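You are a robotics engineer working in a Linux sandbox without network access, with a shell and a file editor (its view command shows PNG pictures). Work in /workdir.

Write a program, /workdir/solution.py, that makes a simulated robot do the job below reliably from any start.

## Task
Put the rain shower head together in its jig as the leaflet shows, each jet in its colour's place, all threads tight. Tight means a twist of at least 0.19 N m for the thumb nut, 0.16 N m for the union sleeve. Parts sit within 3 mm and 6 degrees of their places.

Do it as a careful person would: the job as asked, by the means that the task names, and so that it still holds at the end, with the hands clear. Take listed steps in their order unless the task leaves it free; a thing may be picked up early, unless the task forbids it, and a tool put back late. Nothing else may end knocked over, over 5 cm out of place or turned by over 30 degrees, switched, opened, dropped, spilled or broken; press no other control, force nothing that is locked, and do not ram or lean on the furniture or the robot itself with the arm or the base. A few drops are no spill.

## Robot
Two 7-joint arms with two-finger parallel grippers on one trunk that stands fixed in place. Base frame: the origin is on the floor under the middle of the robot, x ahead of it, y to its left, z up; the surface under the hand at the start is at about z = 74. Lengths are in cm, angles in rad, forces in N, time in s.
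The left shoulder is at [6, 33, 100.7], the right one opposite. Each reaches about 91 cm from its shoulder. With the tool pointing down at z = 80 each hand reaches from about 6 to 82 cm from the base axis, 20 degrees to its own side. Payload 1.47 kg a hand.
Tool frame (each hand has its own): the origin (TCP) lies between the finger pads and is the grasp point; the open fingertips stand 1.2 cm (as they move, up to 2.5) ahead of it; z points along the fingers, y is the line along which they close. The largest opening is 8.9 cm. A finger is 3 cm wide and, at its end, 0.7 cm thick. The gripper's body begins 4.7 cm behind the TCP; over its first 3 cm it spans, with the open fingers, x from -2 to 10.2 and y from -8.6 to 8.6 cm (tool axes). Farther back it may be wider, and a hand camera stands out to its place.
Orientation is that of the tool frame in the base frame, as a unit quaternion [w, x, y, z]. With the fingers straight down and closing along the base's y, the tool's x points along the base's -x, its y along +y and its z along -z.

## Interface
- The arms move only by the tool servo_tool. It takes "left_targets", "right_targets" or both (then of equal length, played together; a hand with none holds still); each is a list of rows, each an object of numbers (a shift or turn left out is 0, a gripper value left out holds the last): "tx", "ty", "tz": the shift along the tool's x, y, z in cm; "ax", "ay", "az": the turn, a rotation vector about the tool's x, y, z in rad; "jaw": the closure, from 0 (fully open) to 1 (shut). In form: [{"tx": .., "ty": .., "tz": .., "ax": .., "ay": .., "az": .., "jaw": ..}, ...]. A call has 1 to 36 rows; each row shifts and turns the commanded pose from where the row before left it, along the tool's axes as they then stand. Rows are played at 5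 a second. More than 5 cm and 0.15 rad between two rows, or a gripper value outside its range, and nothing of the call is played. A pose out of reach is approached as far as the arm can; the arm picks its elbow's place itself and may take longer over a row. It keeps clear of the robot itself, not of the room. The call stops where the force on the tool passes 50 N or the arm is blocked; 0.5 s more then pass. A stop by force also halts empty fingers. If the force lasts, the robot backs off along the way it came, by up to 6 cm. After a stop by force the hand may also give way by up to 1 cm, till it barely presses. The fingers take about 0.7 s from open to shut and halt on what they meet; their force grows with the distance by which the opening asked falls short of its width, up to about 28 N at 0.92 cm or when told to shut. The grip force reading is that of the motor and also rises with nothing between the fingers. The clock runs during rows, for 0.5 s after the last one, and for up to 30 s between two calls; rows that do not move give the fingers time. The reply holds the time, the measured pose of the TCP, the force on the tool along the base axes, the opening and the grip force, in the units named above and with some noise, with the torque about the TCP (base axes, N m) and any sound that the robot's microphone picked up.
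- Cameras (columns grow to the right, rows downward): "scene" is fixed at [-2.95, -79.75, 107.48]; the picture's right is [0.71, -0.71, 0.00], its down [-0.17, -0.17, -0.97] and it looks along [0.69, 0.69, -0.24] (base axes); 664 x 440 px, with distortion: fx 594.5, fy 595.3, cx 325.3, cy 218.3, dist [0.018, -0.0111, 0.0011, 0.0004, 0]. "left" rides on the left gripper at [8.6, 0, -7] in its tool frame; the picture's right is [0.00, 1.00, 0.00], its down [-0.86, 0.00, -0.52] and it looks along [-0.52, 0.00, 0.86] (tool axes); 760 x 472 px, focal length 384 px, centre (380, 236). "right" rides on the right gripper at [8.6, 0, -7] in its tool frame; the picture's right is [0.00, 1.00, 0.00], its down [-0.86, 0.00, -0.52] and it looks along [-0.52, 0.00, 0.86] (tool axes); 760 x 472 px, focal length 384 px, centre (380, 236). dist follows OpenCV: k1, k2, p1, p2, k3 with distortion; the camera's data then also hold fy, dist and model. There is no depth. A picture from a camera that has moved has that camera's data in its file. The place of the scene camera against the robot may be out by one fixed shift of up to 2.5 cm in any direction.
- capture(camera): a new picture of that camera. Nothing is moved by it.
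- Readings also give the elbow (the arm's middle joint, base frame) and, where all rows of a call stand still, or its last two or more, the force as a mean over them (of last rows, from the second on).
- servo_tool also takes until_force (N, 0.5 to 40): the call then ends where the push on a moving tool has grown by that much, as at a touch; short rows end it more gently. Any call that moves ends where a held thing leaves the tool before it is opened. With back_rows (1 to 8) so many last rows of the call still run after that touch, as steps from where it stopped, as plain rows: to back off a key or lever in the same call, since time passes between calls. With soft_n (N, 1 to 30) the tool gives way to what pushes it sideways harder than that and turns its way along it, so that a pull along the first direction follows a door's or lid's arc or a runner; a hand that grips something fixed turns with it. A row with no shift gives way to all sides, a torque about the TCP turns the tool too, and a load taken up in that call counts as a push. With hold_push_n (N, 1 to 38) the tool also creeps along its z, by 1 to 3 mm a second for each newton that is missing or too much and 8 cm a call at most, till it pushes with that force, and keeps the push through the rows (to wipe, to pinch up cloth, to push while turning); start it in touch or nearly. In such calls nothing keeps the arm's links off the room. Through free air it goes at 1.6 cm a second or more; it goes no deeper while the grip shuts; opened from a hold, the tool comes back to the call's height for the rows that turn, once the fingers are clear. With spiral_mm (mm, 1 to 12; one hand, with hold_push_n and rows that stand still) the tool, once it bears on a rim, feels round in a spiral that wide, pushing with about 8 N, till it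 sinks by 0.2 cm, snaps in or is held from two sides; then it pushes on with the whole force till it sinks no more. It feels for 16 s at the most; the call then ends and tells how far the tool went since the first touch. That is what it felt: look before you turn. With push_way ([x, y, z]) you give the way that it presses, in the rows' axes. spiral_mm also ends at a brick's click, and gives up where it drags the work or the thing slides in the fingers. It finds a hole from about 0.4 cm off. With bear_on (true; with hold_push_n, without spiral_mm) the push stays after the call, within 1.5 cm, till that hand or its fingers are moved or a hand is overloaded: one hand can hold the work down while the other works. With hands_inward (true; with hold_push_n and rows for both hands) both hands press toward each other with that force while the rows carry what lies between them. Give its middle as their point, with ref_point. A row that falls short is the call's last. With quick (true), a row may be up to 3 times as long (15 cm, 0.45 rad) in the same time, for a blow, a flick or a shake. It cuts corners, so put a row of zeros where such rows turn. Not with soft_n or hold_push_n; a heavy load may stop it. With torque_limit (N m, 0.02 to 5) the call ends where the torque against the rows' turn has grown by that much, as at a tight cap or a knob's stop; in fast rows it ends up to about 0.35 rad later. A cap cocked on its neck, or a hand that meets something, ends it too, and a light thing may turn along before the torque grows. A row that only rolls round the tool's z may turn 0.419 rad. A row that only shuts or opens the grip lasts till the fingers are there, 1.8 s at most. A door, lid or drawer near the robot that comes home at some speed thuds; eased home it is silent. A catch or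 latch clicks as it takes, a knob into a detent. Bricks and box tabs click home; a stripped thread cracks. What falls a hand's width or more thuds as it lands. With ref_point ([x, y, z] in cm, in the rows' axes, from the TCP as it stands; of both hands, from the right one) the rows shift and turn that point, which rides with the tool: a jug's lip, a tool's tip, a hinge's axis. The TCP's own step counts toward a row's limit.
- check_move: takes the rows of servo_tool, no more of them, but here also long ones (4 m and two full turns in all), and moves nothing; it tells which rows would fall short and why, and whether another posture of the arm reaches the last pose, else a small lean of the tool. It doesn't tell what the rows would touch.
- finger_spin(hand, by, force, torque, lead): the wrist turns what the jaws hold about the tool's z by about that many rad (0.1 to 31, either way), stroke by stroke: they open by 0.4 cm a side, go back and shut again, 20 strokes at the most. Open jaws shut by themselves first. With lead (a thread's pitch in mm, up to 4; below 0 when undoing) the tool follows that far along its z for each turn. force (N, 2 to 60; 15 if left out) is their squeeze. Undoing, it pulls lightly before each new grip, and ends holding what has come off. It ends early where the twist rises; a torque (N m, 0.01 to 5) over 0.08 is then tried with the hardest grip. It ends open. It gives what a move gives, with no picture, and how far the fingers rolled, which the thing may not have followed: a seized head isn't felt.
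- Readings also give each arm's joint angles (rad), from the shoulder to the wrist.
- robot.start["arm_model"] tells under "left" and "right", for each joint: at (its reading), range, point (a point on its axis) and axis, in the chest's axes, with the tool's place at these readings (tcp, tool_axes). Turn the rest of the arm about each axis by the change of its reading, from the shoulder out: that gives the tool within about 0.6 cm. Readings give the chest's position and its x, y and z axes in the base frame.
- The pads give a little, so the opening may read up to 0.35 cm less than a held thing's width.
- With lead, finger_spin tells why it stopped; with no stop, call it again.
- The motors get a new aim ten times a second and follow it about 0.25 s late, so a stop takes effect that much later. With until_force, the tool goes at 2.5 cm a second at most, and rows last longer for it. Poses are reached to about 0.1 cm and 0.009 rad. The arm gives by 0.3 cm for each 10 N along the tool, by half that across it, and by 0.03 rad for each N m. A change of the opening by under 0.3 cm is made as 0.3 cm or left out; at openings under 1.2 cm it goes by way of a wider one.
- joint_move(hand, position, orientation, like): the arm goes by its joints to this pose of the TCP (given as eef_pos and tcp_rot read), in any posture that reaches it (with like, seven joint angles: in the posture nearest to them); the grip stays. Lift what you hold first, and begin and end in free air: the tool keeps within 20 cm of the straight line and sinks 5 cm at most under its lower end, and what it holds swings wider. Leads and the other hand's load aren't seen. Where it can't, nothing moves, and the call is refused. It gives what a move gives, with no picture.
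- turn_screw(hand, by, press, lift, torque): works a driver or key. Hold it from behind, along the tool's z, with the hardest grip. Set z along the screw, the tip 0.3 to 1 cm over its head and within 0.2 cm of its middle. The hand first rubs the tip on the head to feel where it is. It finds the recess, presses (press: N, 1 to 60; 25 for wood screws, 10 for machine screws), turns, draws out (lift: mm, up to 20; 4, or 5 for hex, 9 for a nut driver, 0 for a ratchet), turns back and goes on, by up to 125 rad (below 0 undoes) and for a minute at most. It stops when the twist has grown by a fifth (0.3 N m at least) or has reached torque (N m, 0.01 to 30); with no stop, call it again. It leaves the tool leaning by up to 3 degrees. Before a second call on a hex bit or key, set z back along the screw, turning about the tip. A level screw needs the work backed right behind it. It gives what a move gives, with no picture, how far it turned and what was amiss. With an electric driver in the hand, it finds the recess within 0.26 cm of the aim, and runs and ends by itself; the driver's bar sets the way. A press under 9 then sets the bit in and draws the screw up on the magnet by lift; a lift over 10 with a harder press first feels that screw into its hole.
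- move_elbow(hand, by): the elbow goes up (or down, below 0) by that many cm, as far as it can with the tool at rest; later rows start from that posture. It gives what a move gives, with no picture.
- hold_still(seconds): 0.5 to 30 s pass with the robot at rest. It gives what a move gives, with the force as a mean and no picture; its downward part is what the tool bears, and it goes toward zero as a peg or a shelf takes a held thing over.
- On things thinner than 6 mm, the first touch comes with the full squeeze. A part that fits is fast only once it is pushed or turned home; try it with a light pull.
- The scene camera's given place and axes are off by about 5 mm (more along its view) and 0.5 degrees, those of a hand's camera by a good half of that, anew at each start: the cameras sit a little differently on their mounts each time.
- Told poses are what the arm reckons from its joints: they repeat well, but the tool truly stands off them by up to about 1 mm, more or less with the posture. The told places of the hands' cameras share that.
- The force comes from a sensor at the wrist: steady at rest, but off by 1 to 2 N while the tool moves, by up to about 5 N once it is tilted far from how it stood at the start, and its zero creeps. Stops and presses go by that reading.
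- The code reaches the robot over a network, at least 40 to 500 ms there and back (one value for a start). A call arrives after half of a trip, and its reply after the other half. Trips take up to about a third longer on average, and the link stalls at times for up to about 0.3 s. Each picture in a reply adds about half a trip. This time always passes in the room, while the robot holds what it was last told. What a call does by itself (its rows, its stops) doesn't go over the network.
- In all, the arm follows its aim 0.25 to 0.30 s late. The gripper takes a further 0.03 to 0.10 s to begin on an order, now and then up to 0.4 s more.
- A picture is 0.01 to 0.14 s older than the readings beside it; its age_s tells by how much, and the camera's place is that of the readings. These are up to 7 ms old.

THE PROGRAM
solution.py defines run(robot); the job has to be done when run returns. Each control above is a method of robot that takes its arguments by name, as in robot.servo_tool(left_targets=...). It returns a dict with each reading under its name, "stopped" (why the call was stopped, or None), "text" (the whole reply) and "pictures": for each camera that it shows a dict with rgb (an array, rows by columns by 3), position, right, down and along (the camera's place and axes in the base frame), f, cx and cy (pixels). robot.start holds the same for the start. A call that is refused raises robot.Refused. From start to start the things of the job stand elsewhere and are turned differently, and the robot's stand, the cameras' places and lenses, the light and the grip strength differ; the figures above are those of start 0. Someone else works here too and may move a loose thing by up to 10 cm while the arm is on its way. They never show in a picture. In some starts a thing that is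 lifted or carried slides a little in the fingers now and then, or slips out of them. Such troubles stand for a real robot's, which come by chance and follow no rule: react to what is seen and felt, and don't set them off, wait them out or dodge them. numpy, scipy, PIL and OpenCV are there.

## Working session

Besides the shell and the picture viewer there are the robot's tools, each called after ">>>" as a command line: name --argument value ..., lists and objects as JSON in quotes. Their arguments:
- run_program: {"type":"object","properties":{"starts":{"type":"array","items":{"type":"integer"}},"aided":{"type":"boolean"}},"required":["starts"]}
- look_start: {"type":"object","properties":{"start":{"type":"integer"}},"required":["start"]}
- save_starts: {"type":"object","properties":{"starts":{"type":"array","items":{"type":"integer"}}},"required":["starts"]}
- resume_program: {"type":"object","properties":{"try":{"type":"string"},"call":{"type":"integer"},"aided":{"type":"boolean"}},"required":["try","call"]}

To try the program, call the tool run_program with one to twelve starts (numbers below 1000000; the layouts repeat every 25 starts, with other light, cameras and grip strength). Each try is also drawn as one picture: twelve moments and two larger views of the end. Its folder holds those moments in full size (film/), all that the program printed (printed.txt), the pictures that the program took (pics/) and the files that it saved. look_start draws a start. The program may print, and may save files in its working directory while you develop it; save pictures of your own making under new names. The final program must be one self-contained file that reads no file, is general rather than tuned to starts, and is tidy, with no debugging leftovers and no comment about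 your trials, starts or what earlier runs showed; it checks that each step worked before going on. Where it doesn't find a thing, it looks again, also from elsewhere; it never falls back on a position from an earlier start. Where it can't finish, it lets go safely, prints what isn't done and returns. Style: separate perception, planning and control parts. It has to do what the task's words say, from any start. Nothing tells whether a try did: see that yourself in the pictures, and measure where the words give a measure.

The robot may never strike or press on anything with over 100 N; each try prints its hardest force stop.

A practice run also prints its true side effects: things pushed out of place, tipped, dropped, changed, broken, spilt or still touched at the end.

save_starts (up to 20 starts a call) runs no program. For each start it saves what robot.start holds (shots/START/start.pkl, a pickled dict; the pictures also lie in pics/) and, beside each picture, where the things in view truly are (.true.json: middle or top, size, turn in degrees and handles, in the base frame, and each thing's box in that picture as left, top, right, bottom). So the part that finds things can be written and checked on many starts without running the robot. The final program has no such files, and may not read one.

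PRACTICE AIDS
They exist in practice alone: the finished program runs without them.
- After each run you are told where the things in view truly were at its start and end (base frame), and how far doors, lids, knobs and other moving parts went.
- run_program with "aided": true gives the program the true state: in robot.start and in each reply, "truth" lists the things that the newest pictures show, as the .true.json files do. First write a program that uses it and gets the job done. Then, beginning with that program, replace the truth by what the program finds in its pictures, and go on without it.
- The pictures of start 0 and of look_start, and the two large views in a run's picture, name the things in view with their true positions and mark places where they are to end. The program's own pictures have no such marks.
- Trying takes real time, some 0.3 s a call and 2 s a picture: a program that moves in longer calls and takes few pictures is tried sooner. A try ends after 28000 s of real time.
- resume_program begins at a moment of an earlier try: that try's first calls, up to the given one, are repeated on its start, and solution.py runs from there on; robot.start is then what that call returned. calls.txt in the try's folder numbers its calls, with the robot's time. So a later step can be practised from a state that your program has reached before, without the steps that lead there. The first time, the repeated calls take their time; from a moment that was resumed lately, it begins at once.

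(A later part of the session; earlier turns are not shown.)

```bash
        self.last_place, thing = goal.p, find_seated(shape, goal, views) if views else None
        if thing:
            self.scene.loose.append(thing)
        else:
            self.examine(Thing(shape, goal))

    def inspect(self, arm, seat):
        """Checks that the parts that lie open and unfastened in the shower head are still in their seats."""
        earlier = self.seats[:self.seats.index(seat)][::-1]
        exposed = list(itertools.takewhile(lambda other: not other.thread and other.shape is not COVER, earlier))
        if not exposed:
            return
        views = self.look_round(self.scene.plate(seat.foot * UP), 11, 1, [arm])
        if seat.shape in ON_PLATE:
            self.locate(seat, views)
        for other in exposed if seat.shape in ON_PLATE else exposed[:1]:
            goal = other.pose(self.scene) if seat.shape in ON_PLATE else other.part.pose
            self.vacate(other)
            self.confirm(other.shape, goal, views)
            if not self.accept(other):
                raise Trouble(f"the {other.shape.name} has left its seat")

    def locate(self, seat, views):
        """Where the seat is now: the face plate has some play in the jig."""
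        scene, goal = self.scene, seat.pose(self.scene)
        if views and seat.shape in ON_PLATE:
            filled = [i for i, hole in enumerate(scene.plate(HOLES))
                      if any(flat_distance(hole, thing.middle) < 1 for thing in scene.built if thing.shape in KIT)]
            seen = settle(face_plate(filled), scene.plate, views, 0.4, [1, 1, 0.03, 0, 0, 0.03])
            if seen.score > 0.25:
                scene.plate = seen.pose.raised(scene.plate.p[2] - seen.pose.p[2])
                return seat.pose(scene)
        elif views:
            mark = {NUT: STUD_END, LIMITER: SPIGOT, BALL_JOINT: LIMITER}.get(seat.shape, PIPE_END)
            seen = settle(mark, goal.raised(seat.entry - mark.height), views, 0.5, [1, 1, 0.01, 0, 0, 0])
            if seen.score > 0.25:
                return Pose([*seen.pose.p[:2], goal.p[2]], goal.R)
        raise Trouble("its seat can't be made out")

    # ---- handling ----

    def pick(self, thing, move):
        """Looks at the thing from close by and grips it."""
        arm, shape = move.arm, thing.shape
        self.travel(arm, move.pick.raised(LOOK_HEIGHT), move.width + GRIP_MARGIN)
        seen = settle(shape, thing.pose, [arm.look()], 0.8)
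        self.scene.loose.remove(thing)
        if seen.score < min(LIKELY, 0.6 * thing.score):
            raise Trouble("it is no longer where it was")
        pick = move.pick.shifted(seen.middle - thing.middle)
        if shape not in KIT or 35 * DEG < thing.pose.tilt < 145 * DEG:
            pick = seen.pose @ thing.pose.inverse() @ move.pick
        if arm.go(pick.raised(0.7), speed=0.5, until_force=5):
            raise Trouble("the fingers meet something")
        arm.trim()
        if arm.go(pick, speed=0.4, until_force=5):
            arm.go(arm.pose.raised(0.1))
        if arm.pose.p[2] > pick.p[2] + 0.4 or not arm.grip(move.width, 0.75 if shape in JET_FOR_HOLE else None):
            raise Trouble("the fingers don't get hold of it")
        view = arm.look(wait=False)
        held = as_held(seen, view.tool).pose
        held.p[1] = as_held(seen, pick).pose.p[1]
        axes = turn(view.tool.yaw * UP)
        seen = settle(shape, view.tool @ held, [view], 0.15, [0.15, 0.1, 0.02, 0.01, 0.02, 0.05], axes)
        arm.held = Thing(shape, view.tool.inverse() @ seen.pose, seen.score)

    @staticmethod
    def check_hold(arm, width, view):
        """Makes sure that the part still lies in the fingers as it was gripped."""
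        if not arm.grips(width):
            arm.held = arm.held if arm.opening > max(0.15, width - 0.65) else None
            raise Trouble("it has slipped")
        seen = find_held(arm.held, view)
        if np.linalg.norm(seen.middle - arm.held.middle) > 0.13 or seen.score < 0.45 * arm.held.score:
            raise Trouble("it has slid in the fingers")
        if seen.shape in KIT:
            view.hide(view.tool(part_balls(seen)[:, :3]), 3)

    def put_down(self, move):
        arm, held = move.arm, move.arm.held
        self.travel(arm, move.place.raised(1.5))
        for _ in range(3):
            if arm.pose.p[2] > move.place.p[2] + 0.15:
                arm.go(move.place.raised(-0.3), speed=0.15, until_force=2.5)
        left = Thing(held.shape, arm.pose @ held.pose)
        arm.open(move.width + GRIP_MARGIN)
        arm.go(arm.pose.raised(LOOK_HEIGHT), speed=1.5)
        self.last_place = left.middle
        self.examine(left)

    def nudge(self, thing, move):
        arm = move.arm
        self.travel(arm, move.pick.raised(3), 0)
        if arm.go(move.pick, speed=0.4, until_force=5):
            raise Trouble("the fingers meet something")
        self.scene.loose.remove(thing)
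        arm.go(move.place, speed=0.15, until_force=3.5)
        pushed = max(0, flat_distance(arm.pose.p, move.pick.p) - 1.5) * unit(move.place.p - move.pick.p)
        arm.go(move.pick, move.pick.raised(LOOK_HEIGHT), speed=1.0)
        self.last_place = thing.middle
        self.examine(Thing(thing.shape, thing.pose.shifted(pushed)))

    def insert(self, move, seat):
        """Lowers the held part into its seat. Returns where that is."""
        arm, shape, goal = move.arm, seat.shape, seat.pose(self.scene)
        hover = move.place.raised(seat.entry + 2.5)
        if shape in KIT:
            hover = sighting(hover, goal.p + seat.entry * UP, 0.05)
        hover = Room(self.scene).lift_clear(hover, np.vstack([hand_balls(arm.opening), part_balls(arm.held)]))
        for attempt in range(3):
            self.travel(arm, hover)
            view = arm.look()
            self.check_hold(arm, move.width, view)
            if shape in KIT:
                goal = self.locate(seat, [view])
            home = aligned(arm.held, move.place, goal)
            arm.go(home.raised(arm.pose.p[2] - home.p[2]), home.raised(seat.entry + 0.7), speed=1.5)
            arm.align(home.raised(seat.entry + 0.35))
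            arm.go(home.raised(seat.entry + 0.2), home.raised(-0.4), speed=0.15, until_force=3)
            if arm.pose.p[2] - home.p[2] > 0.25:
                arm.push(4, soft_n=1)
            if arm.pose.p[2] - home.p[2] > 0.25 and attempt:
                arm.push(8, spiral_mm=3)
            if arm.pose.p[2] - home.p[2] < 0.25:
                arm.push(4 if seat.thread else 8, soft_n=1.5)
                return goal
        raise Trouble("it doesn't go in")

    def lay_seal(self, move, seat):
        """Lays the held seal frame round the studs. Returns where its seat is."""
        arm, goal = move.arm, seat.pose(self.scene)
        self.travel(arm, move.place.raised(seat.entry + 3))
        self.check_hold(arm, move.width, arm.look())
        home = aligned(arm.held, move.place, goal)
        over, behind, hooked, level = hook_poses(arm.held, home)
        arm.align(over)
        if arm.go(behind, speed=0.4, until_force=4) or arm.go(hooked, speed=0.4, until_force=10):
            arm.go(behind.raised(arm.pose.p[2] - behind.p[2]), over, speed=1.0)
            raise Trouble("it catches on a stud")
        arm.go(level, speed=0.3, until_force=15)
        arm.go(home.raised(-0.3), speed=0.15, until_force=5)
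        return goal

    # ---- threads ----

    def tighten(self, seat):
        """Runs the thread down in a light grip, stroke by stroke, and pulls it tight."""
        thing, thread = seat.part, seat.thread
        level = seat.pose(self.scene).p[2] - thread.length
        home = Thing(thing.shape, Pose([*thing.middle[:2], level]))
        stroke = plan_stroke(self.scene, self.arms, home)
        if not stroke:
            raise Trouble("there is no room to turn it")
        arm, width, views = stroke.arm, thing.shape.hold.width, []
        for yaw in (max(stroke.last, stroke.first - 130 * DEG), stroke.first):
            self.travel(arm, stroke.pose(home, yaw).raised(4.5), width + RELEASE_MARGIN)
            views.append(arm.look())
        thing.pose = best(settle(thing.shape, home.pose.raised(rise), views, 0.5, [1, 1, 0.3, 0, 0, 0])
                          for rise in (0, thread.length)).pose
        home.pose = Pose([*thing.middle[:2], level])
        if arm.go(stroke.pose(home, stroke.first), speed=0.5, until_force=5):
            raise Trouble("the fingers don't get round it")
        turned, tight = self.run_down(stroke, home, thread.torque)
        if tight and thing.pose.p[2] - thread.lead * turned / (2 * np.pi) < level + 0.3:
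            arm.go(arm.aim.raised(4), speed=1.5)
            thing.pose, seat.tight = home.pose, True
            return
        if thing.pose.p[2] > level + 0.3 and self.take_off(stroke, home, turned + 3 if tight else 0):
            self.vacate(seat)
            arm.held = as_held(thing, stroke.pose(home, stroke.first))
        raise Trouble("its thread binds" if tight else "it doesn't come tight")

    def run_down(self, stroke, thing, torque):
        """Turns the thing till it bears the torque. Returns how far that was, and whether it does."""
        arm, width = stroke.arm, thing.shape.hold.width
        start, *arc = stroke.arc(thing, stroke.first, stroke.last)
        turned, borne = 0, []
        while turned < MOST_TURNING:
            arm.trim()
            stopped = arm.play([start, width - 0.6, *arc], torque_limit=0.1)
            turned += max(stroke.first - arm.yaw, 0.5)
            if stopped:
                borne.append(self.wrench(arm, thing, torque + 0.05))
                if borne[-1] > torque + 0.04 or sum(value > torque for value in borne) > 2:
                    return turned, True
            arm.play([width + RELEASE_MARGIN, *stroke.arc(thing, arm.yaw, stroke.first)])
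        return turned, False

    @staticmethod
    def wrench(arm, thing, torque):
        """Turns the thing on in a hard grip, little by little, till it has twice borne
        this torque. Returns the most that it bore."""
        axis, width, borne = thing.pose.p, thing.shape.hold.width, []
        arm.play([0])
        while len(borne) < 7 and arm.grips(width) and sum(value > torque for value in borne) < 2:
            arm.play([arm.aim.turned(-0.025 * UP, axis)])
            borne.append(arm.twist(axis))
        arm.open(width + RELEASE_MARGIN)
        return max(borne, default=0) - arm.twist(axis)

    @staticmethod
    def take_off(stroke, thing, angle):
        """Turns the thing back by angle and pulls at it lightly. Tells whether it came off."""
        arm, width = stroke.arm, thing.shape.hold.width
        arc = stroke.arc(thing, stroke.first, stroke.last)
        arm.play(stroke.arc(thing, arm.yaw, stroke.first))
        for _ in range(int(np.ceil(angle / (stroke.first - stroke.last)))):
            arm.play([width + RELEASE_MARGIN, *arc])
            arm.trim()
            arm.play([0, *arc[::-1]])
        return arm.grip(width) and not arm.go(arm.aim.raised(1.5), speed=0.15, until_force=3)


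def run(robot):
    job = Job(robot)
    try:
        job.run()
    except (Trouble, robot.Refused) as trouble:
        print(f"Stopped: {trouble}. Not done: {', '.join(seat.shape.name for seat in job.to_do)}.")
    job.let_go()
E
cat > /tmp/e4.py <<'E'
exec(open('/workdir/dev/ed.py').read())
sub(M,'''def face_plate(''','''ON_PLATE = (RAIN_JET, MIST_JET, MASSAGE_JET, SEAL, COVER)


def face_plate(''')
sub(M,"1.2))\n\n\nON_PLATE","1.2))\nON_PLATE")
sub(D,"('run','persist','fit_part','follow_route')","('run','bring','follow_route','run_down','look_round')")
span(D,"_stock=Scene.take_stock","_jinit=",'''def _spy_scene(name):
    old_f=getattr(Scene,name)
    def f(s,*a):
        views=a[-1]; old=list(s.loose); t=time.process_time(); Dev.quiet=True
        arg=None if len(a)<2 else a[0].name if name=='leads' else (a[0].shape.name,a[0].pose.p,a[0].pose.R)
        Dev.stocks.append((Dev.call,[v.tag for v in views],s.plate.p,s.plate.R,s.leaflet.p,s.leaflet.R,list(s.clutter),[[(x.shape.name,x.pose.p,x.pose.R) for x in l] for l in(s.loose,s.built)],name,arg))
        r=old_f(s,*a); Dev.quiet=False; cpu=round(time.process_time()-t,1)
        if name=='take_stock':
            for th in s.loose: _note('stock',th,best_views(views,th.middle)[:1])
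            print(' STOCK missing',[(k.name,s.missing(k)) for k in(*KIT,SEAL,COVER) if s.missing(k)],'cpu',cpu)
        elif name=='leads': print(f' LEADS #{Dev.call} k{len(Dev.stocks)-1}',[(_f(x.middle),round(x.pose.tilt/DEG),round(x.score,2)) for x in r[:4]],'cpu',cpu,'true',[(t['centre'],t['tilt']) for t in Dev.truth if t['name']==a[0].name])
        else:
            _note('identify' if r else 'NOTFOUND',r or a[0],views)
            tr=_true(a[0].shape,(r or a[0]).pose).split('yaw')[0].replace('TRUE-est','T')
            print(f'ID k{len(Dev.stocks)-1}',a[0].shape.name,(f'z{r.middle[2]:.1f} t{r.pose.tilt/DEG:.0f} s{r.score:.2f}' if r else 'none'),tr)
        return r
    setattr(Scene,name,f)
for _n in('take_stock','leads','identify'): _spy_scene(_n)
_choose=Job.choose
def _ch(s,seat):
    t=time.process_time(); th,m,pl=_choose(s,seat)
    print(' PLAN' if pl is plan_fitting and th.upright else 'PLAN',pl.__name__[5:],m.arm.side[0],*[np.round(hand_angles(p,m.arm.shoulder)[:2]/DEG).astype(int) for p in(m.pick,m.place)],f'c{m.cost:.1f}'); return th,m,pl
Job.choose=_ch
''')
sub('/workdir/dev/lib.py',"cl,(lo,bu)=s.D['stocks'][k]","cl,(lo,bu),*s.arg=s.D['stocks'][k]")
E
python3 /tmp/e4.py; ./build.sh dev; cat > /tmp/a5.py <<'E'
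exec(open('/workdir/dev/lib.py').read())
class A:
    def __init__(s,side): s.side=side; s.sign=1 if side=='left' else -1; s.shoulder=np.array([6,33.*s.sign,100.7])
arms=[A('right'),A('left')]
r=Run('017_start105'); sc,V=r.scene(0,True); print([(k.name,sc.missing(k)) for k in (*KIT,SEAL,COVER) if sc.missing(k)],sc.plate.p)
seats=leaflet_steps(); rng=np.random.default_rng(1)
for shape in (RAIN_JET,NUT,LIMITER,BALL_JOINT,SLEEVE,FILTER):
    seat=[s for s in seats if s.shape is shape][0]
    for tilt in (*shape.rests,np.pi)[:1 if shape is BALL_JOINT else 3]:
        th=[t for t in sc.loose if t.shape is shape][0]; p0=th.pose
        th.pose=shape.resting(th.middle,TABLE_Z,tilt,rng.uniform(0,6.28)); out=f'{shape.name} {tilt/DEG:.0f} {th.middle[:2].round()}:'
        for k in range(4):
            t=time.time(); m=plan_fitting(sc,arms,th,seat); direct=bool(m); m=m or plan_regrip(sc,arms,th,seat)
            if not m: out+=' NONE'; break
            held=as_held(th,m.pick); new=m.place@held.pose
            ok=Room(sc,[th]).route(m.arm.shoulder,m.pick,m.place.raised(2),np.vstack([hand_balls(m.width),part_balls(held)]))
            out+=f" {m.arm.side[0]}{[np.round(hand_angles(p,m.arm.shoulder)[:2]/DEG).astype(int).tolist() for p in(m.pick,m.place)]} t{new.tilt/DEG:.0f} {new.p[:2].round()} {time.time()-t:.0f}s{'' if ok else ' NOROUTE'}"
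            if direct: break
            rest=0 if new.tilt<=shape.steady+.01 else min((*shape.rests,np.pi),key=lambda a:abs(a-new.tilt))
            th.pose=shape.resting(new(shape.middle),TABLE_Z,rest,bearing(new.axis))
        print(out); th.pose=p0
E
python3 /tmp/a5.py
```

```text
1966 solution.py
[] [66.69 -7.76 74.95]
rain jet 61 [48.  5.]: l[[4, 54], [-30, -3]] t4 [52. -0.] 2s r[[30, 10], [30, 10]] t0 [71. -4.] 0s
rain jet 115 [48.  5.]: r[[162, 42], [90, -13]] t60 [52.  1.] 2s r[[90, 54], [30, -3]] t4 [52. -2.] 2s r[[30, 10], [30, 10]] t0 [71. -4.] 0s
rain jet 180 [48.  5.]: l[[-38, 54], [-90, -10]] t116 [52. -1.] 1s l[[-90, 42], [-90, -13]] t60 [52. -3.] 2s l[[-90, 54], [-30, -3]] t4 [52. -2.] 2s r[[30, 10], [30, 10]] t0 [71. -4.] 0s
thumb nut 90 [46. -3.]: r[[161, 54], [90, -16]] t20 [52. -2.] 1s r[[30, 20], [30, 20]] t0 [73. -1.] 0s
thumb nut 180 [46. -3.]: r[[37, 54], [90, -22]] t104 [52. -1.] 1s r[[90, 54], [90, -16]] t20 [52. -2.] 1s r[[30, 20], [30, 20]] t0 [73. -1.] 0s
flow limiter 58 [ 88. -46.]: r[[-28, 54], [0, -4]] t0 [ 52. -32.] 0s r[[0, 0], [30, 0]] t0 [67. -8.] 0s
flow limiter 90 [ 88. -46.]: r[[-32, 54], [0, 52]] t92 [ 51. -32.] 0s r[[0, -28], [0, 2]] t60 [ 51. -22.] 0s r[[0, -28], [0, 14]] t16 [ 52. -22.] 1s r[[15, 0], [30, 0]] t0 [67. -8.] 0s
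flow limiter 180 [ 88. -46.]: r[[-3, 54], [90, -22]] t104 [ 52. -31.] 0s r[[90, 54], [60, -20]] t16 [ 52. -22.] 1s r[[15, 0], [30, 0]] t0 [67. -8.] 0s
ball joint 96 [ 71. -57.]: r[[-162, -28], [30, 68]] t0 [67. -8.] 0s
union sleeve 90 [ 53. -43.]: r[[10, -28], [0, 58]] t4 [ 54. -28.] 0s r[[0, 0], [30, 0]] t0 [67. -8.] 0s
union sleeve 180 [ 53. -43.]: r[[-14, 54], [-90, -38]] t88 [ 48. -52.] 0s r[[-90, 54], [0, -36]] t0 [ 52. -32.] 0s r[[0, 0], [30, 0]] t0 [67. -8.] 0s
inlet filter 64 [ 48. -39.]: r[[14, 0], [-75, -64]] t0 [67. -8.] 0s
inlet filter 90 [ 48. -39.]: r[[119, -28], [30, 62]] t0 [67. -8.] 0s
inlet filter 180 [ 48. -39.]: r[[-1, 54], [90, -18]] t108 [ 54. -23.] 1s r[[-90, -28], [30, 62]] t0 [67. -8.] 0s
```

```bash
cd /workdir; ls; wc -l src/*.py; cat build.sh
```

```text
build.sh
dev
pics
runs
shots
solution.py
src
src_v1
src_v2
start0
  267 src/1_models.py
  432 src/2_perception.py
  143 src/3_scene.py
  442 src/4_planning.py
  154 src/5_control.py
  440 src/6_job.py
   88 src/9_dev.py
   10 src/x1.py
   15 src/x2.py
   13 src/x3.py
 2004 total
#!/bin/bash
# usage: build.sh [dev [experiment.py]]
cd /workdir; cat src/[1-8]_*.py > solution.py
[ -n "$1" ] && cat src/9_dev.py >> solution.py
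[ -n "$2" ] && cat src/$2 >> solution.py
python3 -c "import solution" && wc -l solution.py
```

```bash
cd /workdir; cat src/1_*.py src/2_*.py
```

```text
"""Assembles the rain shower head in its jig with two arms and their hand cameras.

The file has five parts: models of the things, perception, planning, control and
the job itself. Lengths are in cm, angles in rad, forces in N and torques in N m.
"""
import copy
import itertools
from contextlib import suppress
from dataclasses import dataclass

import cv2
import numpy as np
from scipy.ndimage import map_coordinates, maximum_filter
from scipy.spatial.transform import Rotation

# =============================================================================
# Models
# =============================================================================

DEG = np.pi / 180
UP = np.array([0.0, 0.0, 1.0])
TABLE_Z = 74.0
MAX_OPENING = 8.89
LEAFLET_HALF, LEAFLET_HEIGHT, LEAFLET_SLOPE = 21.0, 27.0, 63 * DEG


def unit(v):
    v = np.asarray(v, float)
    return v / np.maximum(np.linalg.norm(v, axis=-1, keepdims=True), 1e-9)


def xyz(x, y, z):
    return np.stack(np.broadcast_arrays(x, y, z), axis=-1).astype(float)


def turn(vector):
    return Rotation.from_rotvec(vector).as_matrix()


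def heading(yaw):
    return xyz(np.cos(yaw), np.sin(yaw), 0)


def leaning(tilt, yaw):
    """The turn that tips what is upright by tilt toward yaw."""
    return turn(tilt * heading(yaw + np.pi / 2))


def bearing(v):
    return np.arctan2(v[1], v[0])


def wrap(angle, period=2 * np.pi):
    return (angle + period / 2) % period - period / 2


def flat_distance(a, b):
    return float(np.hypot(a[0] - b[0], a[1] - b[1]))


class Pose:
    """A rigid placement: calling it maps points from its own frame to the outer one."""

    def __init__(self, p, R=None):
        self.p = np.array(p, float)
        self.R = np.eye(3) if R is None else R

    def __call__(self, points):
        return np.asarray(points) @ self.R.T + self.p

    def __matmul__(self, other):
        return Pose(self(other.p), self.R @ other.R)

    def inverse(self):
        return Pose(-self.p @ self.R, self.R.T)

    def shifted(self, by):
        return Pose(self.p + by, self.R)

    def raised(self, by):
        return self.shifted(by * UP)

    def turned(self, vector, about):
        R = turn(vector)
        return Pose(about + R @ (self.p - about), R @ self.R)

    @property
    def axis(self):
        return self.R[:, 2]

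    @property
    def tilt(self):
        return float(np.arccos(np.clip(self.R[2, 2], -1, 1)))

    @property
    def yaw(self):
        return bearing(self.R[:, 0])


def circle(radius, z, x=0.0, y=0.0):
    """Edge elements of a level circle: rows of a point and its tangent."""
    a = np.linspace(0, 2 * np.pi, int(14 + 14 * radius), endpoint=False)
    return np.hstack([radius * heading(a) + [x, y, z], heading(a + np.pi / 2)])


def line(start, end, step=0.3):
    start, end = np.asarray(start, float), np.asarray(end, float)
    n = max(1, int(np.linalg.norm(end - start) / step))
    points = start + np.outer((np.arange(n) + 0.5) / n, end - start)
    return np.hstack([points, np.tile(unit(end - start), (n, 1))])


def corners(half, z=0.0):
    return xyz(half * np.array([1, -1, -1, 1]), half * np.array([1, 1, -1, -1]), z)


def square(half, z):
    c = corners(half, z)
    return np.vstack([line(c[i - 1], c[i], 0.6) for i in range(4)])


@dataclass
class Hold:
    """Where a part is gripped: its width there, and two heights over its foot."""
    width: float
    lowest: float           # of the finger pads
    pinch: float            # of the middle of the gripped face


class Round:
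    """A turned part, standing on its foot at the origin: cylinders (radius, from, to)."""

    def __init__(self, name, colour, sections, bores=(0, 0), ball=None, rests=(), steady=0.0, hold=None):
        self.name, self.colour, self.sections, self.hold = name, colour, sections, hold
        self.steady = steady        # let go within this tilt, it falls back on its foot
        self.ball = ball            # radius and height of a spherical section
        self.rests = rests          # tilts at which it can lie on a level surface
        self.height = sections[-1][2]
        self.middle = UP * self.height / 2
        self._z = np.arange(-0.1, self.height + 0.1, 0.02)
        self._r = np.full_like(self._z, -1.0)
        for r, z0, z1 in sections:
            self._r[(self._z > z0 + 0.02) & (self._z < z1 - 0.02)] = r
        if ball:
            bulge = ball[0] ** 2 - (self._z - ball[1]) ** 2
            self._r = np.where(bulge > 0, np.maximum(self._r, np.sqrt(abs(bulge))), self._r)
        self.radius = self._r.max()
        radii = [0] + [r for r, _, _ in sections] + [0]
        rims = [circle(r, z) for r, z in zip(bores, (0, self.height)) if r]
        for i, (r, z0, z1) in enumerate(sections):
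            rims += [circle(r, z) for z, beside in ((z0, radii[i]), (z1, radii[i + 2])) if r > beside]
        self._rims = np.vstack(rims)
        ends = ((sections[0][0], bores[0], 0), (sections[-1][0], bores[1], self.height))
        self._skin = np.vstack([circle((r + bore) / 2, z) for r, bore, z in ends]
                               + [circle(r, (z0 + z1) / 2) for r, z0, z1 in sections])[:, :3]

    def _in_sight(self, points, eye):
        steps = np.geomspace(0.08, 5.0, 26)[:, None, None]
        way = points + steps * unit(eye - points)
        inside = np.hypot(way[..., 0], way[..., 1]) < np.interp(way[..., 2], self._z, self._r) - 0.03
        return ~inside.any(axis=0)

    def edges(self, eye):
        """The rims and outlines that show from eye."""
        found = [self._rims]
        for (r, z0, z1), side in itertools.product(self.sections, (-1, 1)):
            if np.hypot(*eye[:2]) > r + 0.15 * abs(eye[2]):
                at = r * heading(bearing(eye) + side * np.arccos(r / np.hypot(*eye[:2])))
                found.append(line(at + z0 * UP, at + z1 * UP))
        if self.ball:
            facing = Rotation.align_vectors([eye - self.ball[1] * UP], [UP])[0].as_matrix()
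            ring = circle(self.ball[0], 0)
            found.append(np.hstack([ring[:, :3] @ facing.T + self.ball[1] * UP, ring[:, 3:] @ facing.T]))
        found = np.vstack(found)
        return found[self._in_sight(found[:, :3], eye)]

    def skin(self, eye):
        """Surface points that show the part's colour from eye."""
        return self._skin[self._in_sight(self._skin, eye)]

    def depth(self, tilt):
        """How far the lowest point lies under the middle at this tilt."""
        solid = self._r > 0
        along = (self.middle[2] - self._z[solid]) * np.cos(tilt) + 0.03 * abs(np.cos(tilt))
        return float((along + self._r[solid] * np.sin(tilt)).max())

    def resting(self, middle, floor, tilt=0.0, yaw=0.0):
        """The pose on a level floor, with the top leaning toward yaw."""
        R = leaning(tilt, yaw)
        return Pose([middle[0], middle[1], floor + self.depth(tilt)] - R @ self.middle, R)


class Flat:
    """A square part: fixed edges, and round posts that stand on it."""

    def __init__(self, name, colour, half, height, rims, skin, posts=(), hold=None):
        self.name, self.colour, self.half, self.height, self.hold = name, colour, half, height, hold
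        self.middle = UP * height / 2
        self._rims, self._skin, self._posts = np.vstack(rims), skin, posts

    def edges(self, eye):
        return np.vstack([self._rims] + [post.edges(eye - at) + [*at, 0, 0, 0] for post, at in self._posts])

    def skin(self, eye):
        return self._skin


def jet(name, colour):
    return Round(name, colour, [(1.12, 0, 0.6), (1.45, 0.6, 0.85), (0.88, 0.85, 2.0)], (0.48, 0.48),
                 rests=(61 * DEG, 115 * DEG), steady=32 * DEG, hold=Hold(1.76, 1.05, 1.55))


RAIN_JET, MIST_JET, MASSAGE_JET = jet("rain jet", "blue"), jet("mist jet", "white"), jet("massage jet", "red")
NUT = Round("thumb nut", "gold", [(0.9, 0, 0.4), (1.24, 0.4, 1.5)], (0.3, 0.3),
            rests=(90 * DEG,), steady=32 * DEG, hold=Hold(2.54, 0.28, 0.95))
LIMITER = Round("flow limiter", "green", [(0.81, 0, 0.7), (1.25, 0.7, 1.6)], (0.45, 0.47),
                rests=(58 * DEG, 90 * DEG), steady=22 * DEG, hold=Hold(2.5, 0.8, 1.15))
BALL_JOINT = Round("ball joint", "gold", [(0.38, 0, 0.5), (0.74, 1.0, 4.7)], (0, 0.57), ball=(1.06, 1.35),
                   rests=(96 * DEG,), hold=Hold(1.46, 3.0, 3.8))
SLEEVE = Round("union sleeve", "steel", [(1.75, 0, 3.5)], (1.35, 0.875),
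               rests=(90 * DEG,), steady=22 * DEG, hold=Hold(3.5, 1.5, 2.3))
FILTER = Round("inlet filter", "gold", [(0.47, 0, 1.03), (0.92, 1.03, 2.0)], (0, 0.38),
               rests=(64 * DEG, 90 * DEG), steady=5 * DEG, hold=Hold(1.9, 1.1, 1.5))
KIT = {RAIN_JET: 4, MIST_JET: 4, MASSAGE_JET: 1, NUT: 4, LIMITER: 1, BALL_JOINT: 1, SLEEVE: 1, FILTER: 1}

# The face plate's frame has its origin in the middle of its upper face.
PLATE_LEVEL = 0.95          # that face over the table
RIM_HEIGHT = 0.6
JIG_HALF = 9.4
HOLE_PITCH, HOLE_RADIUS = 4.2, 1.19
HOLES = [xyz(i, k, 0) * HOLE_PITCH for i in (1, 0, -1) for k in (1, 0, -1)]
JET_FOR_HOLE = [(MASSAGE_JET, MIST_JET, RAIN_JET)[np.count_nonzero(hole)] for hole in HOLES]
SEAL_WALL = 7.22            # from the seal frame's middle to the middle of a wall
STUD_FEET = corners(6.3)
STUD = Round("stud", "gold", [(0.27, 0, 3.05)])
STUD_END = Round("stud end", "gold", [(0.28, 0, 1.0)])
SPIGOT = Round("spigot", "gold", [(1.31, 0, 2.43)], (0, 0.89))
PIPE_END = Round("pipe end", "gold", [(0.73, 0, 1.0)], (0, 0.56))
STUD_POSTS = [(STUD, foot) for foot in STUD_FEET]
STUD_SKIN = np.vstack([STUD_FEET + z * UP for z in (2.3, 2.6, 2.9)])

COVER = Flat("back cover", "steel", 8.0, 1.34, [square(8.0, 1.34)] + [circle(0.4, 1.34, *at[:2]) for at in STUD_FEET],
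             square(7.0, 1.34)[::3, :3], [(SPIGOT, 1.34 * UP)], Hold(2.6, 1.7, 2.7))
SEAL = Flat("seal frame", "orange", 7.45, 1.6, [square(7.45, 1.6), square(7.0, 1.6)], square(SEAL_WALL, 1.6)[:, :3],
            hold=Hold(0.45, 0.75, 1.2))
ON_PLATE = (RAIN_JET, MIST_JET, MASSAGE_JET, SEAL, COVER)


def face_plate(filled=()):
    """The face plate as it looks with jets in the holes of these numbers."""
    rims = [circle(1.45, 0.3, *at[:2]) if i in filled else circle(HOLE_RADIUS, 0, *at[:2])
            for i, at in enumerate(HOLES)]
    return Flat("face plate", "gold", 8.0, 0.0, rims, STUD_SKIN, STUD_POSTS)


def fingertip(opening):
    """How far the fingertips stand ahead of the TCP; they swing on links 5.5 cm long."""
    return np.sqrt(5.5 ** 2 - (opening / 2 - 0.9) ** 2) - 2.98


def finger_blocks(opening):
    """The corners of the convex pieces of both fingers, in the tool frame."""
    pieces = [(1.5, 0.0, 4.2, 0.7, 0.7), (0.6, 0.8, 4.2, 1.35, 1.35), (1.9, 4.1, 7.5, 1.2, 4.2)]
    return [np.array([[x, side * (opening / 2 + y), fingertip(opening) - back]
                      for back, thick in ((front, thin), (rear, thick))
                      for y in (0, thick) for x in (-half, half)])
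            for side in (-1, 1) for half, front, rear, thin, thick in pieces]


# =============================================================================
# Perception
# =============================================================================

CAMERA_IN_TOOL = Pose([8.63, 0, -7.0], turn([0, -31.15 * DEG, 0]) @ turn(90 * DEG * UP))
CELL = 0.4                  # of the maps seen from above
MAP_X, MAP_Y = np.meshgrid(np.arange(20, 112, CELL), np.arange(-76, 76, CELL), indexing="ij")


def ramp(value, zero, one):
    return np.clip((value - zero) / (one - zero), 0, 1)


# How well a pixel shows a colour, from its redness, blueness and brightness
# (all logarithmic, and taken against the table's).
COLOURS = {
    "table": lambda r, b, v: ramp(np.hypot(r, b), 0.13, 0.07),
    "blue": lambda r, b, v: ramp(b - r, 0.2, 0.45),
    "red": lambda r, b, v: ramp(r, 0.45, 0.7) * ramp(b, -0.35, -0.2),
    "green": lambda r, b, v: ramp(r, -0.1, -0.25) * ramp(b, 0.05, -0.1),
    "gold": lambda r, b, v: ramp(b - 0.3 * np.maximum(v, 0), -0.18, -0.35) * ramp(r, -0.05, 0.1),
    "orange": lambda r, b, v: ramp(r + 0.3 * b, 0.22, 0.32) * ramp(b, -0.2, -0.35),
    "white": lambda r, b, v: ramp(np.hypot(r - 0.19, b - 0.13), 0.19, 0.12) * ramp(v, -0.4, 0.0),
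    "steel": lambda r, b, v: ramp(np.hypot(r - 0.2, b - 0.07), 0.2, 0.14),
    "black": lambda r, b, v: ramp(v, -0.3, -0.55) * ramp(np.hypot(r, b), 0.07, 0.13),
}


def edge_grain(rgb, faint):
    """For each pixel the direction of its edge, with the angle doubled, and the shorter the fainter the edge."""
    gx, gy = (cv2.Sobel(np.log(rgb + 12), cv2.CV_32F, *order, scale=1 / 8) for order in ((1, 0), (0, 1)))
    xx, yy, xy = (gx * gx).sum(2), (gy * gy).sum(2), (gx * gy).sum(2)
    return np.dstack([xx - yy, 2 * xy]) / (xx + yy + faint ** 2)[..., None]


class Camera:
    """What has been learnt about one hand camera."""

    def __init__(self):
        self.mount = np.zeros(6)    # its shift and turn from the told place, in its own axes
        self.offset = np.zeros(3)   # from its arm's reckoning to the frame that both arms share
        self.table_tone = np.array([-0.14, -0.22, 4.6], np.float32)


class View:
    """A hand camera's picture, with its geometry and its colour and edge maps."""

    def __init__(self, picture, camera, opening):
        self.camera = camera
        self.told = Pose(picture["position"], np.column_stack([picture[k] for k in ("right", "down", "along")]))
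        self.f = picture["f"]
        self.centre = np.array([picture["cx"], picture["cy"]]) - 0.5
        self.rgb = cv2.GaussianBlur(np.asarray(picture["rgb"], np.float32), (0, 0), 0.8)
        log = np.log(self.rgb + 12)
        tone = np.dstack([log[..., 0] - log[..., 1], log[..., 2] - log[..., 1], log[..., 1]])
        sample = tone[::4, ::4].reshape(-1, 3)
        table = sample[np.linalg.norm(sample[:, :2] - camera.table_tone[:2], axis=1) < 0.13]
        if len(table) > 0.1 * len(sample):
            camera.table_tone = np.median(table, axis=0)
        self.tone = tone - camera.table_tone
        self.grain = edge_grain(self.rgb, 0.05)
        self.clear = np.zeros(tone.shape[:2], np.uint8)
        self.clear[3:-3, 3:-3] = 1
        for block in finger_blocks(opening):
            self.hide(self.tool(block), 3 if camera.mount.any() else 24)

    @property
    def pose(self):
        return self.told.shifted(self.camera.offset) @ Pose(self.camera.mount[:3], turn(self.camera.mount[3:]))

    @property
    def tool(self):
        return self.told.shifted(self.camera.offset) @ CAMERA_IN_TOOL.inverse()

    def blurred(self):
        """A copy with wider edges, for a coarse search."""
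        twin = copy.copy(self)
        twin.grain = edge_grain(cv2.GaussianBlur(self.rgb, (0, 0), 2.2), 0.02)
        return twin

    def project(self, points):
        local = self.pose.inverse()(points)
        return self.f * local[..., :2] / np.maximum(local[..., 2:], 0.5) + self.centre

    def on_level(self, pixels, z):
        """Where the rays through these pixels meet the level z."""
        pose = self.pose
        rays = np.insert((pixels - self.centre) / self.f, 2, 1, axis=-1) @ pose.R.T
< truncated lines 358-402 >
...eros_like(rise, bool)
        peak[:, 1:-1] = (rise[:, 1:-1] >= rise[:, :-2]) & (rise[:, 1:-1] > rise[:, 2:])
        contrast = peak * rise / (values[:, 3:-3].mean(-1) + 25)
        best = (contrast * np.exp(-0.7 * (steps / reach) ** 2)).argmax(axis=1)
        weight = ramp(contrast[np.arange(len(best)), best], 0.04, 0.2) * self.clear[self.at(pixels)]
        return steps[best], weight


def match(shape, pose, views, shifts=np.zeros((1, 3)), by_colour=False):
    """How well the views show the shape at pose (0 to 1), for each of the shifts. Glare and
    shade change a part's colour, so that counts in full only where parts are to be told apart."""
    edge, edge_count, tint, tint_count = np.zeros((4, len(shifts)))
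    needed = 1.0
    for view in views:
        points, _, normals = view.outline(shape, pose)
        index = view.at(view.project(points + shifts[:, None]))
        doubled = np.column_stack([normals[:, 0] ** 2 - normals[:, 1] ** 2, 2 * normals[:, 0] * normals[:, 1]])
        edge += ((view.grain[index] * doubled).sum(-1) * view.clear[index]).sum(-1)
        edge_count += view.clear[index].sum(-1)
        needed = max(needed, min(0.6 * len(points), 60))
        skin = pose(shape.skin(pose.inverse()(view.pose.p)))
        index = view.at(view.project(skin + shifts[:, None]))
        tint += (view.colour(shape.colour, index) * view.clear[index]).sum(-1)
        tint_count += view.clear[index].sum(-1)
    colour = ramp(tint / np.maximum(tint_count, 1), 0.1, 0.5)
    return edge / np.maximum(edge_count, needed) * (colour if by_colour else 0.8 + 0.2 * colour)


def slide(shape, pose, views, reach, step, by_colour=False):
    """The best match, and its pose, among level shifts of up to reach."""
    ticks = np.arange(-reach, reach + step / 2, step)
    shifts = xyz(*np.meshgrid(ticks, ticks), 0).reshape(-1, 3)
    scores = match(shape, pose, views, shifts, by_colour)
    return float(scores.max()), pose.shifted(shifts[scores.argmax()])


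def edge_equations(shape, pose, view, reach):
    """The misfit of each edge element, its weight, and how it changes with a shift and
    turn of the shape (base axes, about its middle) and of the camera (its own axes)."""
    points, pixels, normals = view.outline(shape, pose)
    misfit, weight = view.nearest_edges(pixels, normals, reach)
    local = view.pose.inverse()(points)
    pull = view.f / local[:, 2:] * np.column_stack([normals, -(normals * local[:, :2]).sum(1) / local[:, 2]])
    pull_base = pull @ view.pose.R.T
    by_shape = np.hstack([pull_base, np.cross(points - pose(shape.middle), pull_base)])
    return misfit, weight, by_shape, -np.hstack([pull, np.cross(local, pull)])


def robust_step(jacobian, misfit, weight, moved, play, tolerance):
    """A least-squares step that discounts outliers and keeps moved + step near 0, within play."""
    step = np.zeros(len(play))
    for _ in range(6):
        w = 0.25 * weight / (1 + ((misfit - jacobian @ step) / tolerance) ** 2)
        step = np.linalg.solve((jacobian.T * w) @ jacobian + np.diag(play ** -2.0),
                               jacobian.T @ (w * misfit) - moved / play ** 2)
    return step


def fit(shape, pose, views, play, axes=np.eye(3), reaches=(4, 3, 2, 2)):
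    """Draws the shape's edges onto the views'. play tells how far the pose may be out:
    three shifts and three turns along the given axes."""
    basis = np.kron(np.eye(2), axes)
    play, moved = np.maximum(play, 1e-5), np.zeros(6)
    for reach in reaches:
        misfit, weight, jacobian, _ = map(np.concatenate, zip(*(edge_equations(shape, pose, v, reach) for v in views)))
        step = robust_step(jacobian @ basis, misfit, weight, moved, play, 0.3 * reach)
        moved += step
        step = basis @ step
        pose = pose.turned(step[3:], pose(shape.middle)).shifted(step[:3])
    return pose


def calibrate(camera, views, plate):
    """Finds how the camera sits on its mount from views of the empty face plate,
    taken from several sides. Returns the plate's pose as that arm has it."""
    shape = face_plate()
    play = np.array([1, 1, 0.3, 1e-5, 1e-5, 0.1] + [0.4] * 3 + [0.01] * 3)
    holes = np.array(HOLES)
    targets = []
    for view in views:
        own = slide(shape, plate, [view], 1.5, 0.1)[1]
        own = fit(shape, own, [view], [1, 1, 1, 0.01, 0.01, 0.1], reaches=(7, 5, 3, 2))
        targets.append(view.project(own(holes)))
    for reach in (None, None, 3, 2, 2):
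        rows = []
        for view, target in zip(views, targets):
            if reach:
                rows.append(edge_equations(shape, plate, view, reach))
                continue
            points, _, normals = view.outline(shape, plate)
            nearest = np.linalg.norm(points[:, None] - plate(holes), axis=-1)
            misfit = ((target - view.project(plate(holes)))[nearest.argmin(1)] * normals).sum(1)
            rows.append((misfit, 1.0 * (nearest.min(1) < 1.5), *edge_equations(shape, plate, view, 1)[2:]))
        misfit, weight, by_shape, by_camera = map(np.concatenate, zip(*rows))
        step = robust_step(np.hstack([by_shape, by_camera]), misfit, weight,
                           np.r_[np.zeros(6), camera.mount], play, 0.6 if reach else 50)
        plate = plate.turned(step[3:6], plate.p).shifted(step[:3])
        camera.mount += step[6:]
    return plate


def from_above(views, feature, z, measure=View.colour):
    """A map of how well the views show the feature, by default a colour, at level z, and of how many see each cell."""
    total, count = np.zeros((2, *MAP_X.shape), np.float32)
    for view in views:
        index = view.at(view.project(xyz(MAP_X, MAP_Y, z)))
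        total += measure(view, feature, index) * view.clear[index]
        count += view.clear[index]
    return total / np.maximum(count, 1), count


def find_pattern(views, z, bands, size=15):
    """The best pose for a pattern at level z. bands: (colour, weight, test), where test picks
    the cells, by their offsets from the pattern's origin, that count for that colour."""
    maps = {colour: from_above(views, colour, z)[0] for colour, _, _ in bands}
    ticks = np.arange(-int(size / CELL), int(size / CELL) + 1) * CELL
    x, y = np.meshgrid(ticks, ticks, indexing="ij")
    best_score, best_pose = -np.inf, None
    for yaw in np.arange(-45, 45, 2.5) * DEG:
        u, v = x * np.cos(yaw) + y * np.sin(yaw), y * np.cos(yaw) - x * np.sin(yaw)
        score = 0
        for colour, weight, test in bands:
            cells = test(u, v).astype(np.float32)
            score = score + cv2.filter2D(maps[colour], -1, weight * cells / cells.sum(), borderType=cv2.BORDER_CONSTANT)
        if score.max() > best_score:
            cell = score.argmax()
            best_score, best_pose = score.max(), Pose([MAP_X.flat[cell], MAP_Y.flat[cell], z], turn(yaw * UP))
    return best_score, best_pose


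def band(inner, outer):
    return lambda u, v: (np.maximum(abs(u), abs(v)) >= inner) & (np.maximum(abs(u), abs(v)) <= outer)


def strip(near, far, inner, outer):
    return lambda u, v: (u >= near) & (u <= far) & (abs(v) >= inner) & (abs(v) <= outer)


def in_holes(u, v):
    return band(0, 6)(u, v) & (np.hypot(wrap(u, HOLE_PITCH), wrap(v, HOLE_PITCH)) < 1.0)


PATTERNS = {
    "face plate": [("black", 1, band(8.2, 9.2)), ("black", 1, in_holes), ("black", -2, band(5.8, 7.2)),
                   ("table", 0.5, band(10.2, 11)), ("table", -1, band(0, 9))],
    "seal frame": [("orange", 2, band(6.9, 7.6)), ("orange", -1, band(4.8, 5.8)), ("orange", -1, band(8.6, 9.6))],
    "back cover": [("steel", 1, band(4, 7.8)), ("black", -1, band(4, 9.6)), ("table", 1, band(8.4, 9.6)),
                   ("gold", 0.7, band(0, 1.2))],
    "leaflet": [("white", 1, strip(0, 1.5, 0, LEAFLET_HALF)), ("table", -1, strip(0, 3, 0, LEAFLET_HALF)),
                ("table", 2, strip(-2, 0, 0, LEAFLET_HALF)),
                ("table", 0.3, strip(0, 2, LEAFLET_HALF, LEAFLET_HALF + 3))],
}
LEVEL_PLAY = np.array([1, 1, 0.03, 0, 0, 0.2])
FREE_PLAY = np.array([1, 1, 0.4, 0.25, 0.25, 0.25])
SURE, LIKELY = 0.55, 0.38   # scores of a match


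@dataclass(eq=False)
class Thing:
    """A part where it was last seen."""
    shape: object
    pose: Pose
    score: float = 1.0

    @property
    def middle(self):
        return self.pose(self.shape.middle)

    @property
    def upright(self):
        return self.pose.tilt < (5 if self.shape in KIT else 2.5) * DEG


def best(things):
    return max(things, key=lambda thing: thing.score)


def settle(shape, pose, views, reach, play=LEVEL_PLAY, axes=np.eye(3), by_colour=False):
    """The shape as the views show it within reach of pose."""
    pose = fit(shape, slide(shape, pose, views, reach, max(0.04, reach / 10), by_colour)[1], views, play, axes)
    return Thing(shape, pose, float(match(shape, pose, views, by_colour=by_colour)[0]))


def loosened(shape, pose, views, by_colour=False):
    """The shape as the views show it near pose, at any height and tilt."""
    pose = fit(shape, pose, views, FREE_PLAY, reaches=(7, 5, 3, 2, 2))
    return Thing(shape, pose, float(match(shape, pose, views, by_colour=by_colour)[0]))


def find_seated(shape, goal, views):
    """The part, if the views plainly show it at or next to goal; else None."""
    seen = settle(shape, goal, views, 0.4)
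    if shape not in KIT:
        seen = loosened(shape, seen.pose, views)
        return seen if seen.score > 0.7 else None
    return seen if seen.score > 0.6 and flat_distance(seen.pose.p, goal.p) < 0.28 else None


def find_held(held, view):
    """The held part, in the tool frame, slid along the pads to where the view shows it."""
    slides = np.arange(-0.9, 0.91, 0.03)
    shifts = np.outer(slides, unit(np.cross([0, 1, 0], held.pose.axis if held.shape is SEAL else UP)))
    scores = match(held.shape, view.tool @ held.pose, [view], shifts @ view.tool.R.T) * (1 - 0.3 * abs(slides))
    return Thing(held.shape, held.pose.shifted(shifts[scores.argmax()]), float(scores.max()))


def find_flat(shape, views, level):
    """The best candidate for a square part whose origin is at this level."""
    pose = find_pattern(views, level + 0.7 * shape.height, PATTERNS[shape.name])[1]
    return settle(shape, pose.raised(-0.7 * shape.height), views, 0.8, by_colour=True)


def find_leaflet(views):
    """The middle of the leaflet's lower edge, with x pointing under it, or None."""
    score, pose = find_pattern(views, TABLE_Z, PATTERNS["leaflet"], LEAFLET_HALF + 4)
    return pose if score > 1.6 else None


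def find_table(views):
    """A map of the table top."""
    tint, count = from_above(views, "table", TABLE_Z)
    green = cv2.morphologyEx((tint * count > 0.7).astype(np.uint8), cv2.MORPH_OPEN, np.ones((9, 9)))
    return cv2.fillConvexPoly(np.zeros_like(green), cv2.convexHull(cv2.findNonZero(green)), 1)


def find_clutter(views, bare):
    """The middle, yaw and half sizes of each large patch that isn't table where it should be bare."""
    tint, count = from_above(views, "table", TABLE_Z + 1)
    patches = cv2.morphologyEx(((tint < 0.4) & (count > 1) & bare).astype(np.uint8), cv2.MORPH_OPEN, np.ones((5, 5)))
    found = []
    for contour in cv2.findContours(patches.T.copy(), cv2.RETR_EXTERNAL, cv2.CHAIN_APPROX_SIMPLE)[0]:
        middle, size, angle = cv2.minAreaRect(contour)
        if 25 < cv2.contourArea(contour) * CELL ** 2 < 400:
            found.append((np.array(middle) * CELL + [MAP_X[0, 0], MAP_Y[0, 0]], angle * DEG,
                          (np.array(size) + 1.5) * CELL / 2))
    return found


def spots(views, feature, z, measure=View.colour):
    """The places at level z where the views show a patch of the feature, the plainest first."""
    tint = from_above(views, feature, z, measure)[0]
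    blob = cv2.GaussianBlur(tint, (0, 0), 0.8 / CELL) - cv2.GaussianBlur(tint, (0, 0), 3.0 / CELL)
    peaks = (blob == maximum_filter(blob, 7)) & (blob > 0.12)
    return xyz(MAP_X[peaks], MAP_Y[peaks], z)[np.argsort(-blob[peaks])]


def best_views(views, point, count=3):
    """The nearest of the views that show the point and what is round it."""
    showing = [view for view in views if view.sees(point + corners(1.0)).sum() >= 3]
    return sorted(showing, key=lambda view: np.linalg.norm(view.pose.p - point))[:count]


def find_standing(shape, spot, floor, views):
    return settle(shape, shape.resting(spot, floor), views, 1.5 if shape.height > 3 else 1.0, by_colour=True)


def find_fallen(shape, spot, floor, views):
    """The best match near spot among all the ways in which a round part can rest on a level floor."""
    coarse = [view.blurred() for view in views]
    poses = [slide(shape, shape.resting(spot, floor, tilt), coarse, 1.2, 0.15, True)[1] for tilt in (0, np.pi)]
    for tilt in shape.rests:
        found = [slide(shape, shape.resting(spot, floor, tilt, yaw), coarse, 1.4, 0.2, True)
                 for yaw in np.arange(0, 360, 15) * DEG]
        poses += [pose for _, pose in sorted(found, key=lambda pair: -pair[0])[:5]]
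    return best(settle(shape, pose, views, 0.12, [1, 1, 0.05, 0.03, 0.03, 0.5], by_colour=True) for pose in poses)


def find_askew(shape, middle, views, attitudes, reach=1.0):
    """The best match for a shape that is propped on other things: near middle, or up to 3 cm higher."""
    coarse, ticks = [view.blurred() for view in views], np.linspace(-reach, reach, 9)
    shifts = xyz(*np.meshgrid(ticks, ticks, np.arange(-0.9, 3.1, 0.35))).reshape(-1, 3)
    found = []
    for R in attitudes:
        pose = Pose(middle - R @ shape.middle, R)
        scores = match(shape, pose, coarse, shifts, True)
        found.append(Thing(shape, pose.shifted(shifts[scores.argmax()]), scores.max()))
    found.sort(key=lambda thing: -thing.score)
    return best(loosened(shape, fit(shape, thing.pose, views, FREE_PLAY, reaches=[7 * reach]), views, True)
                for thing in found[:12])


def tilts_up_to(limit, step):
    """Attitudes, about step degrees apart, that lean by up to limit degrees."""
    return [leaning(tilt, yaw) for tilt in np.arange(0, limit + 1, step) * DEG
            for yaw in np.linspace(0, 2 * np.pi, int(360 / step * np.sin(tilt)) + 1, endpoint=False)]


def find_propped(thing, views):
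    """The best match near the thing in any attitude that it can take on top of others."""
    shape = thing.shape
    if shape in KIT:
        return find_askew(shape, thing.middle, views, tilts_up_to(180, 20))
    if shape is SEAL:
        attitudes = [R @ turn((thing.pose.yaw + swing * DEG) * UP) for R in tilts_up_to(20, 5) for swing in (-4, 0, 4)]
        return find_askew(shape, thing.middle, views, attitudes, 2.0)
    spigot = find_askew(SPIGOT, thing.pose(shape.height * UP + SPIGOT.middle), views, tilts_up_to(24, 8), 1.6).pose
    poses = [spigot @ Pose(-shape.height * UP, turn(yaw * DEG * UP)) for yaw in range(0, 90, 6)]
    return best(loosened(shape, fit(shape, pose, views, FREE_PLAY, reaches=(18, 12)), views, True) for pose in poses)
```

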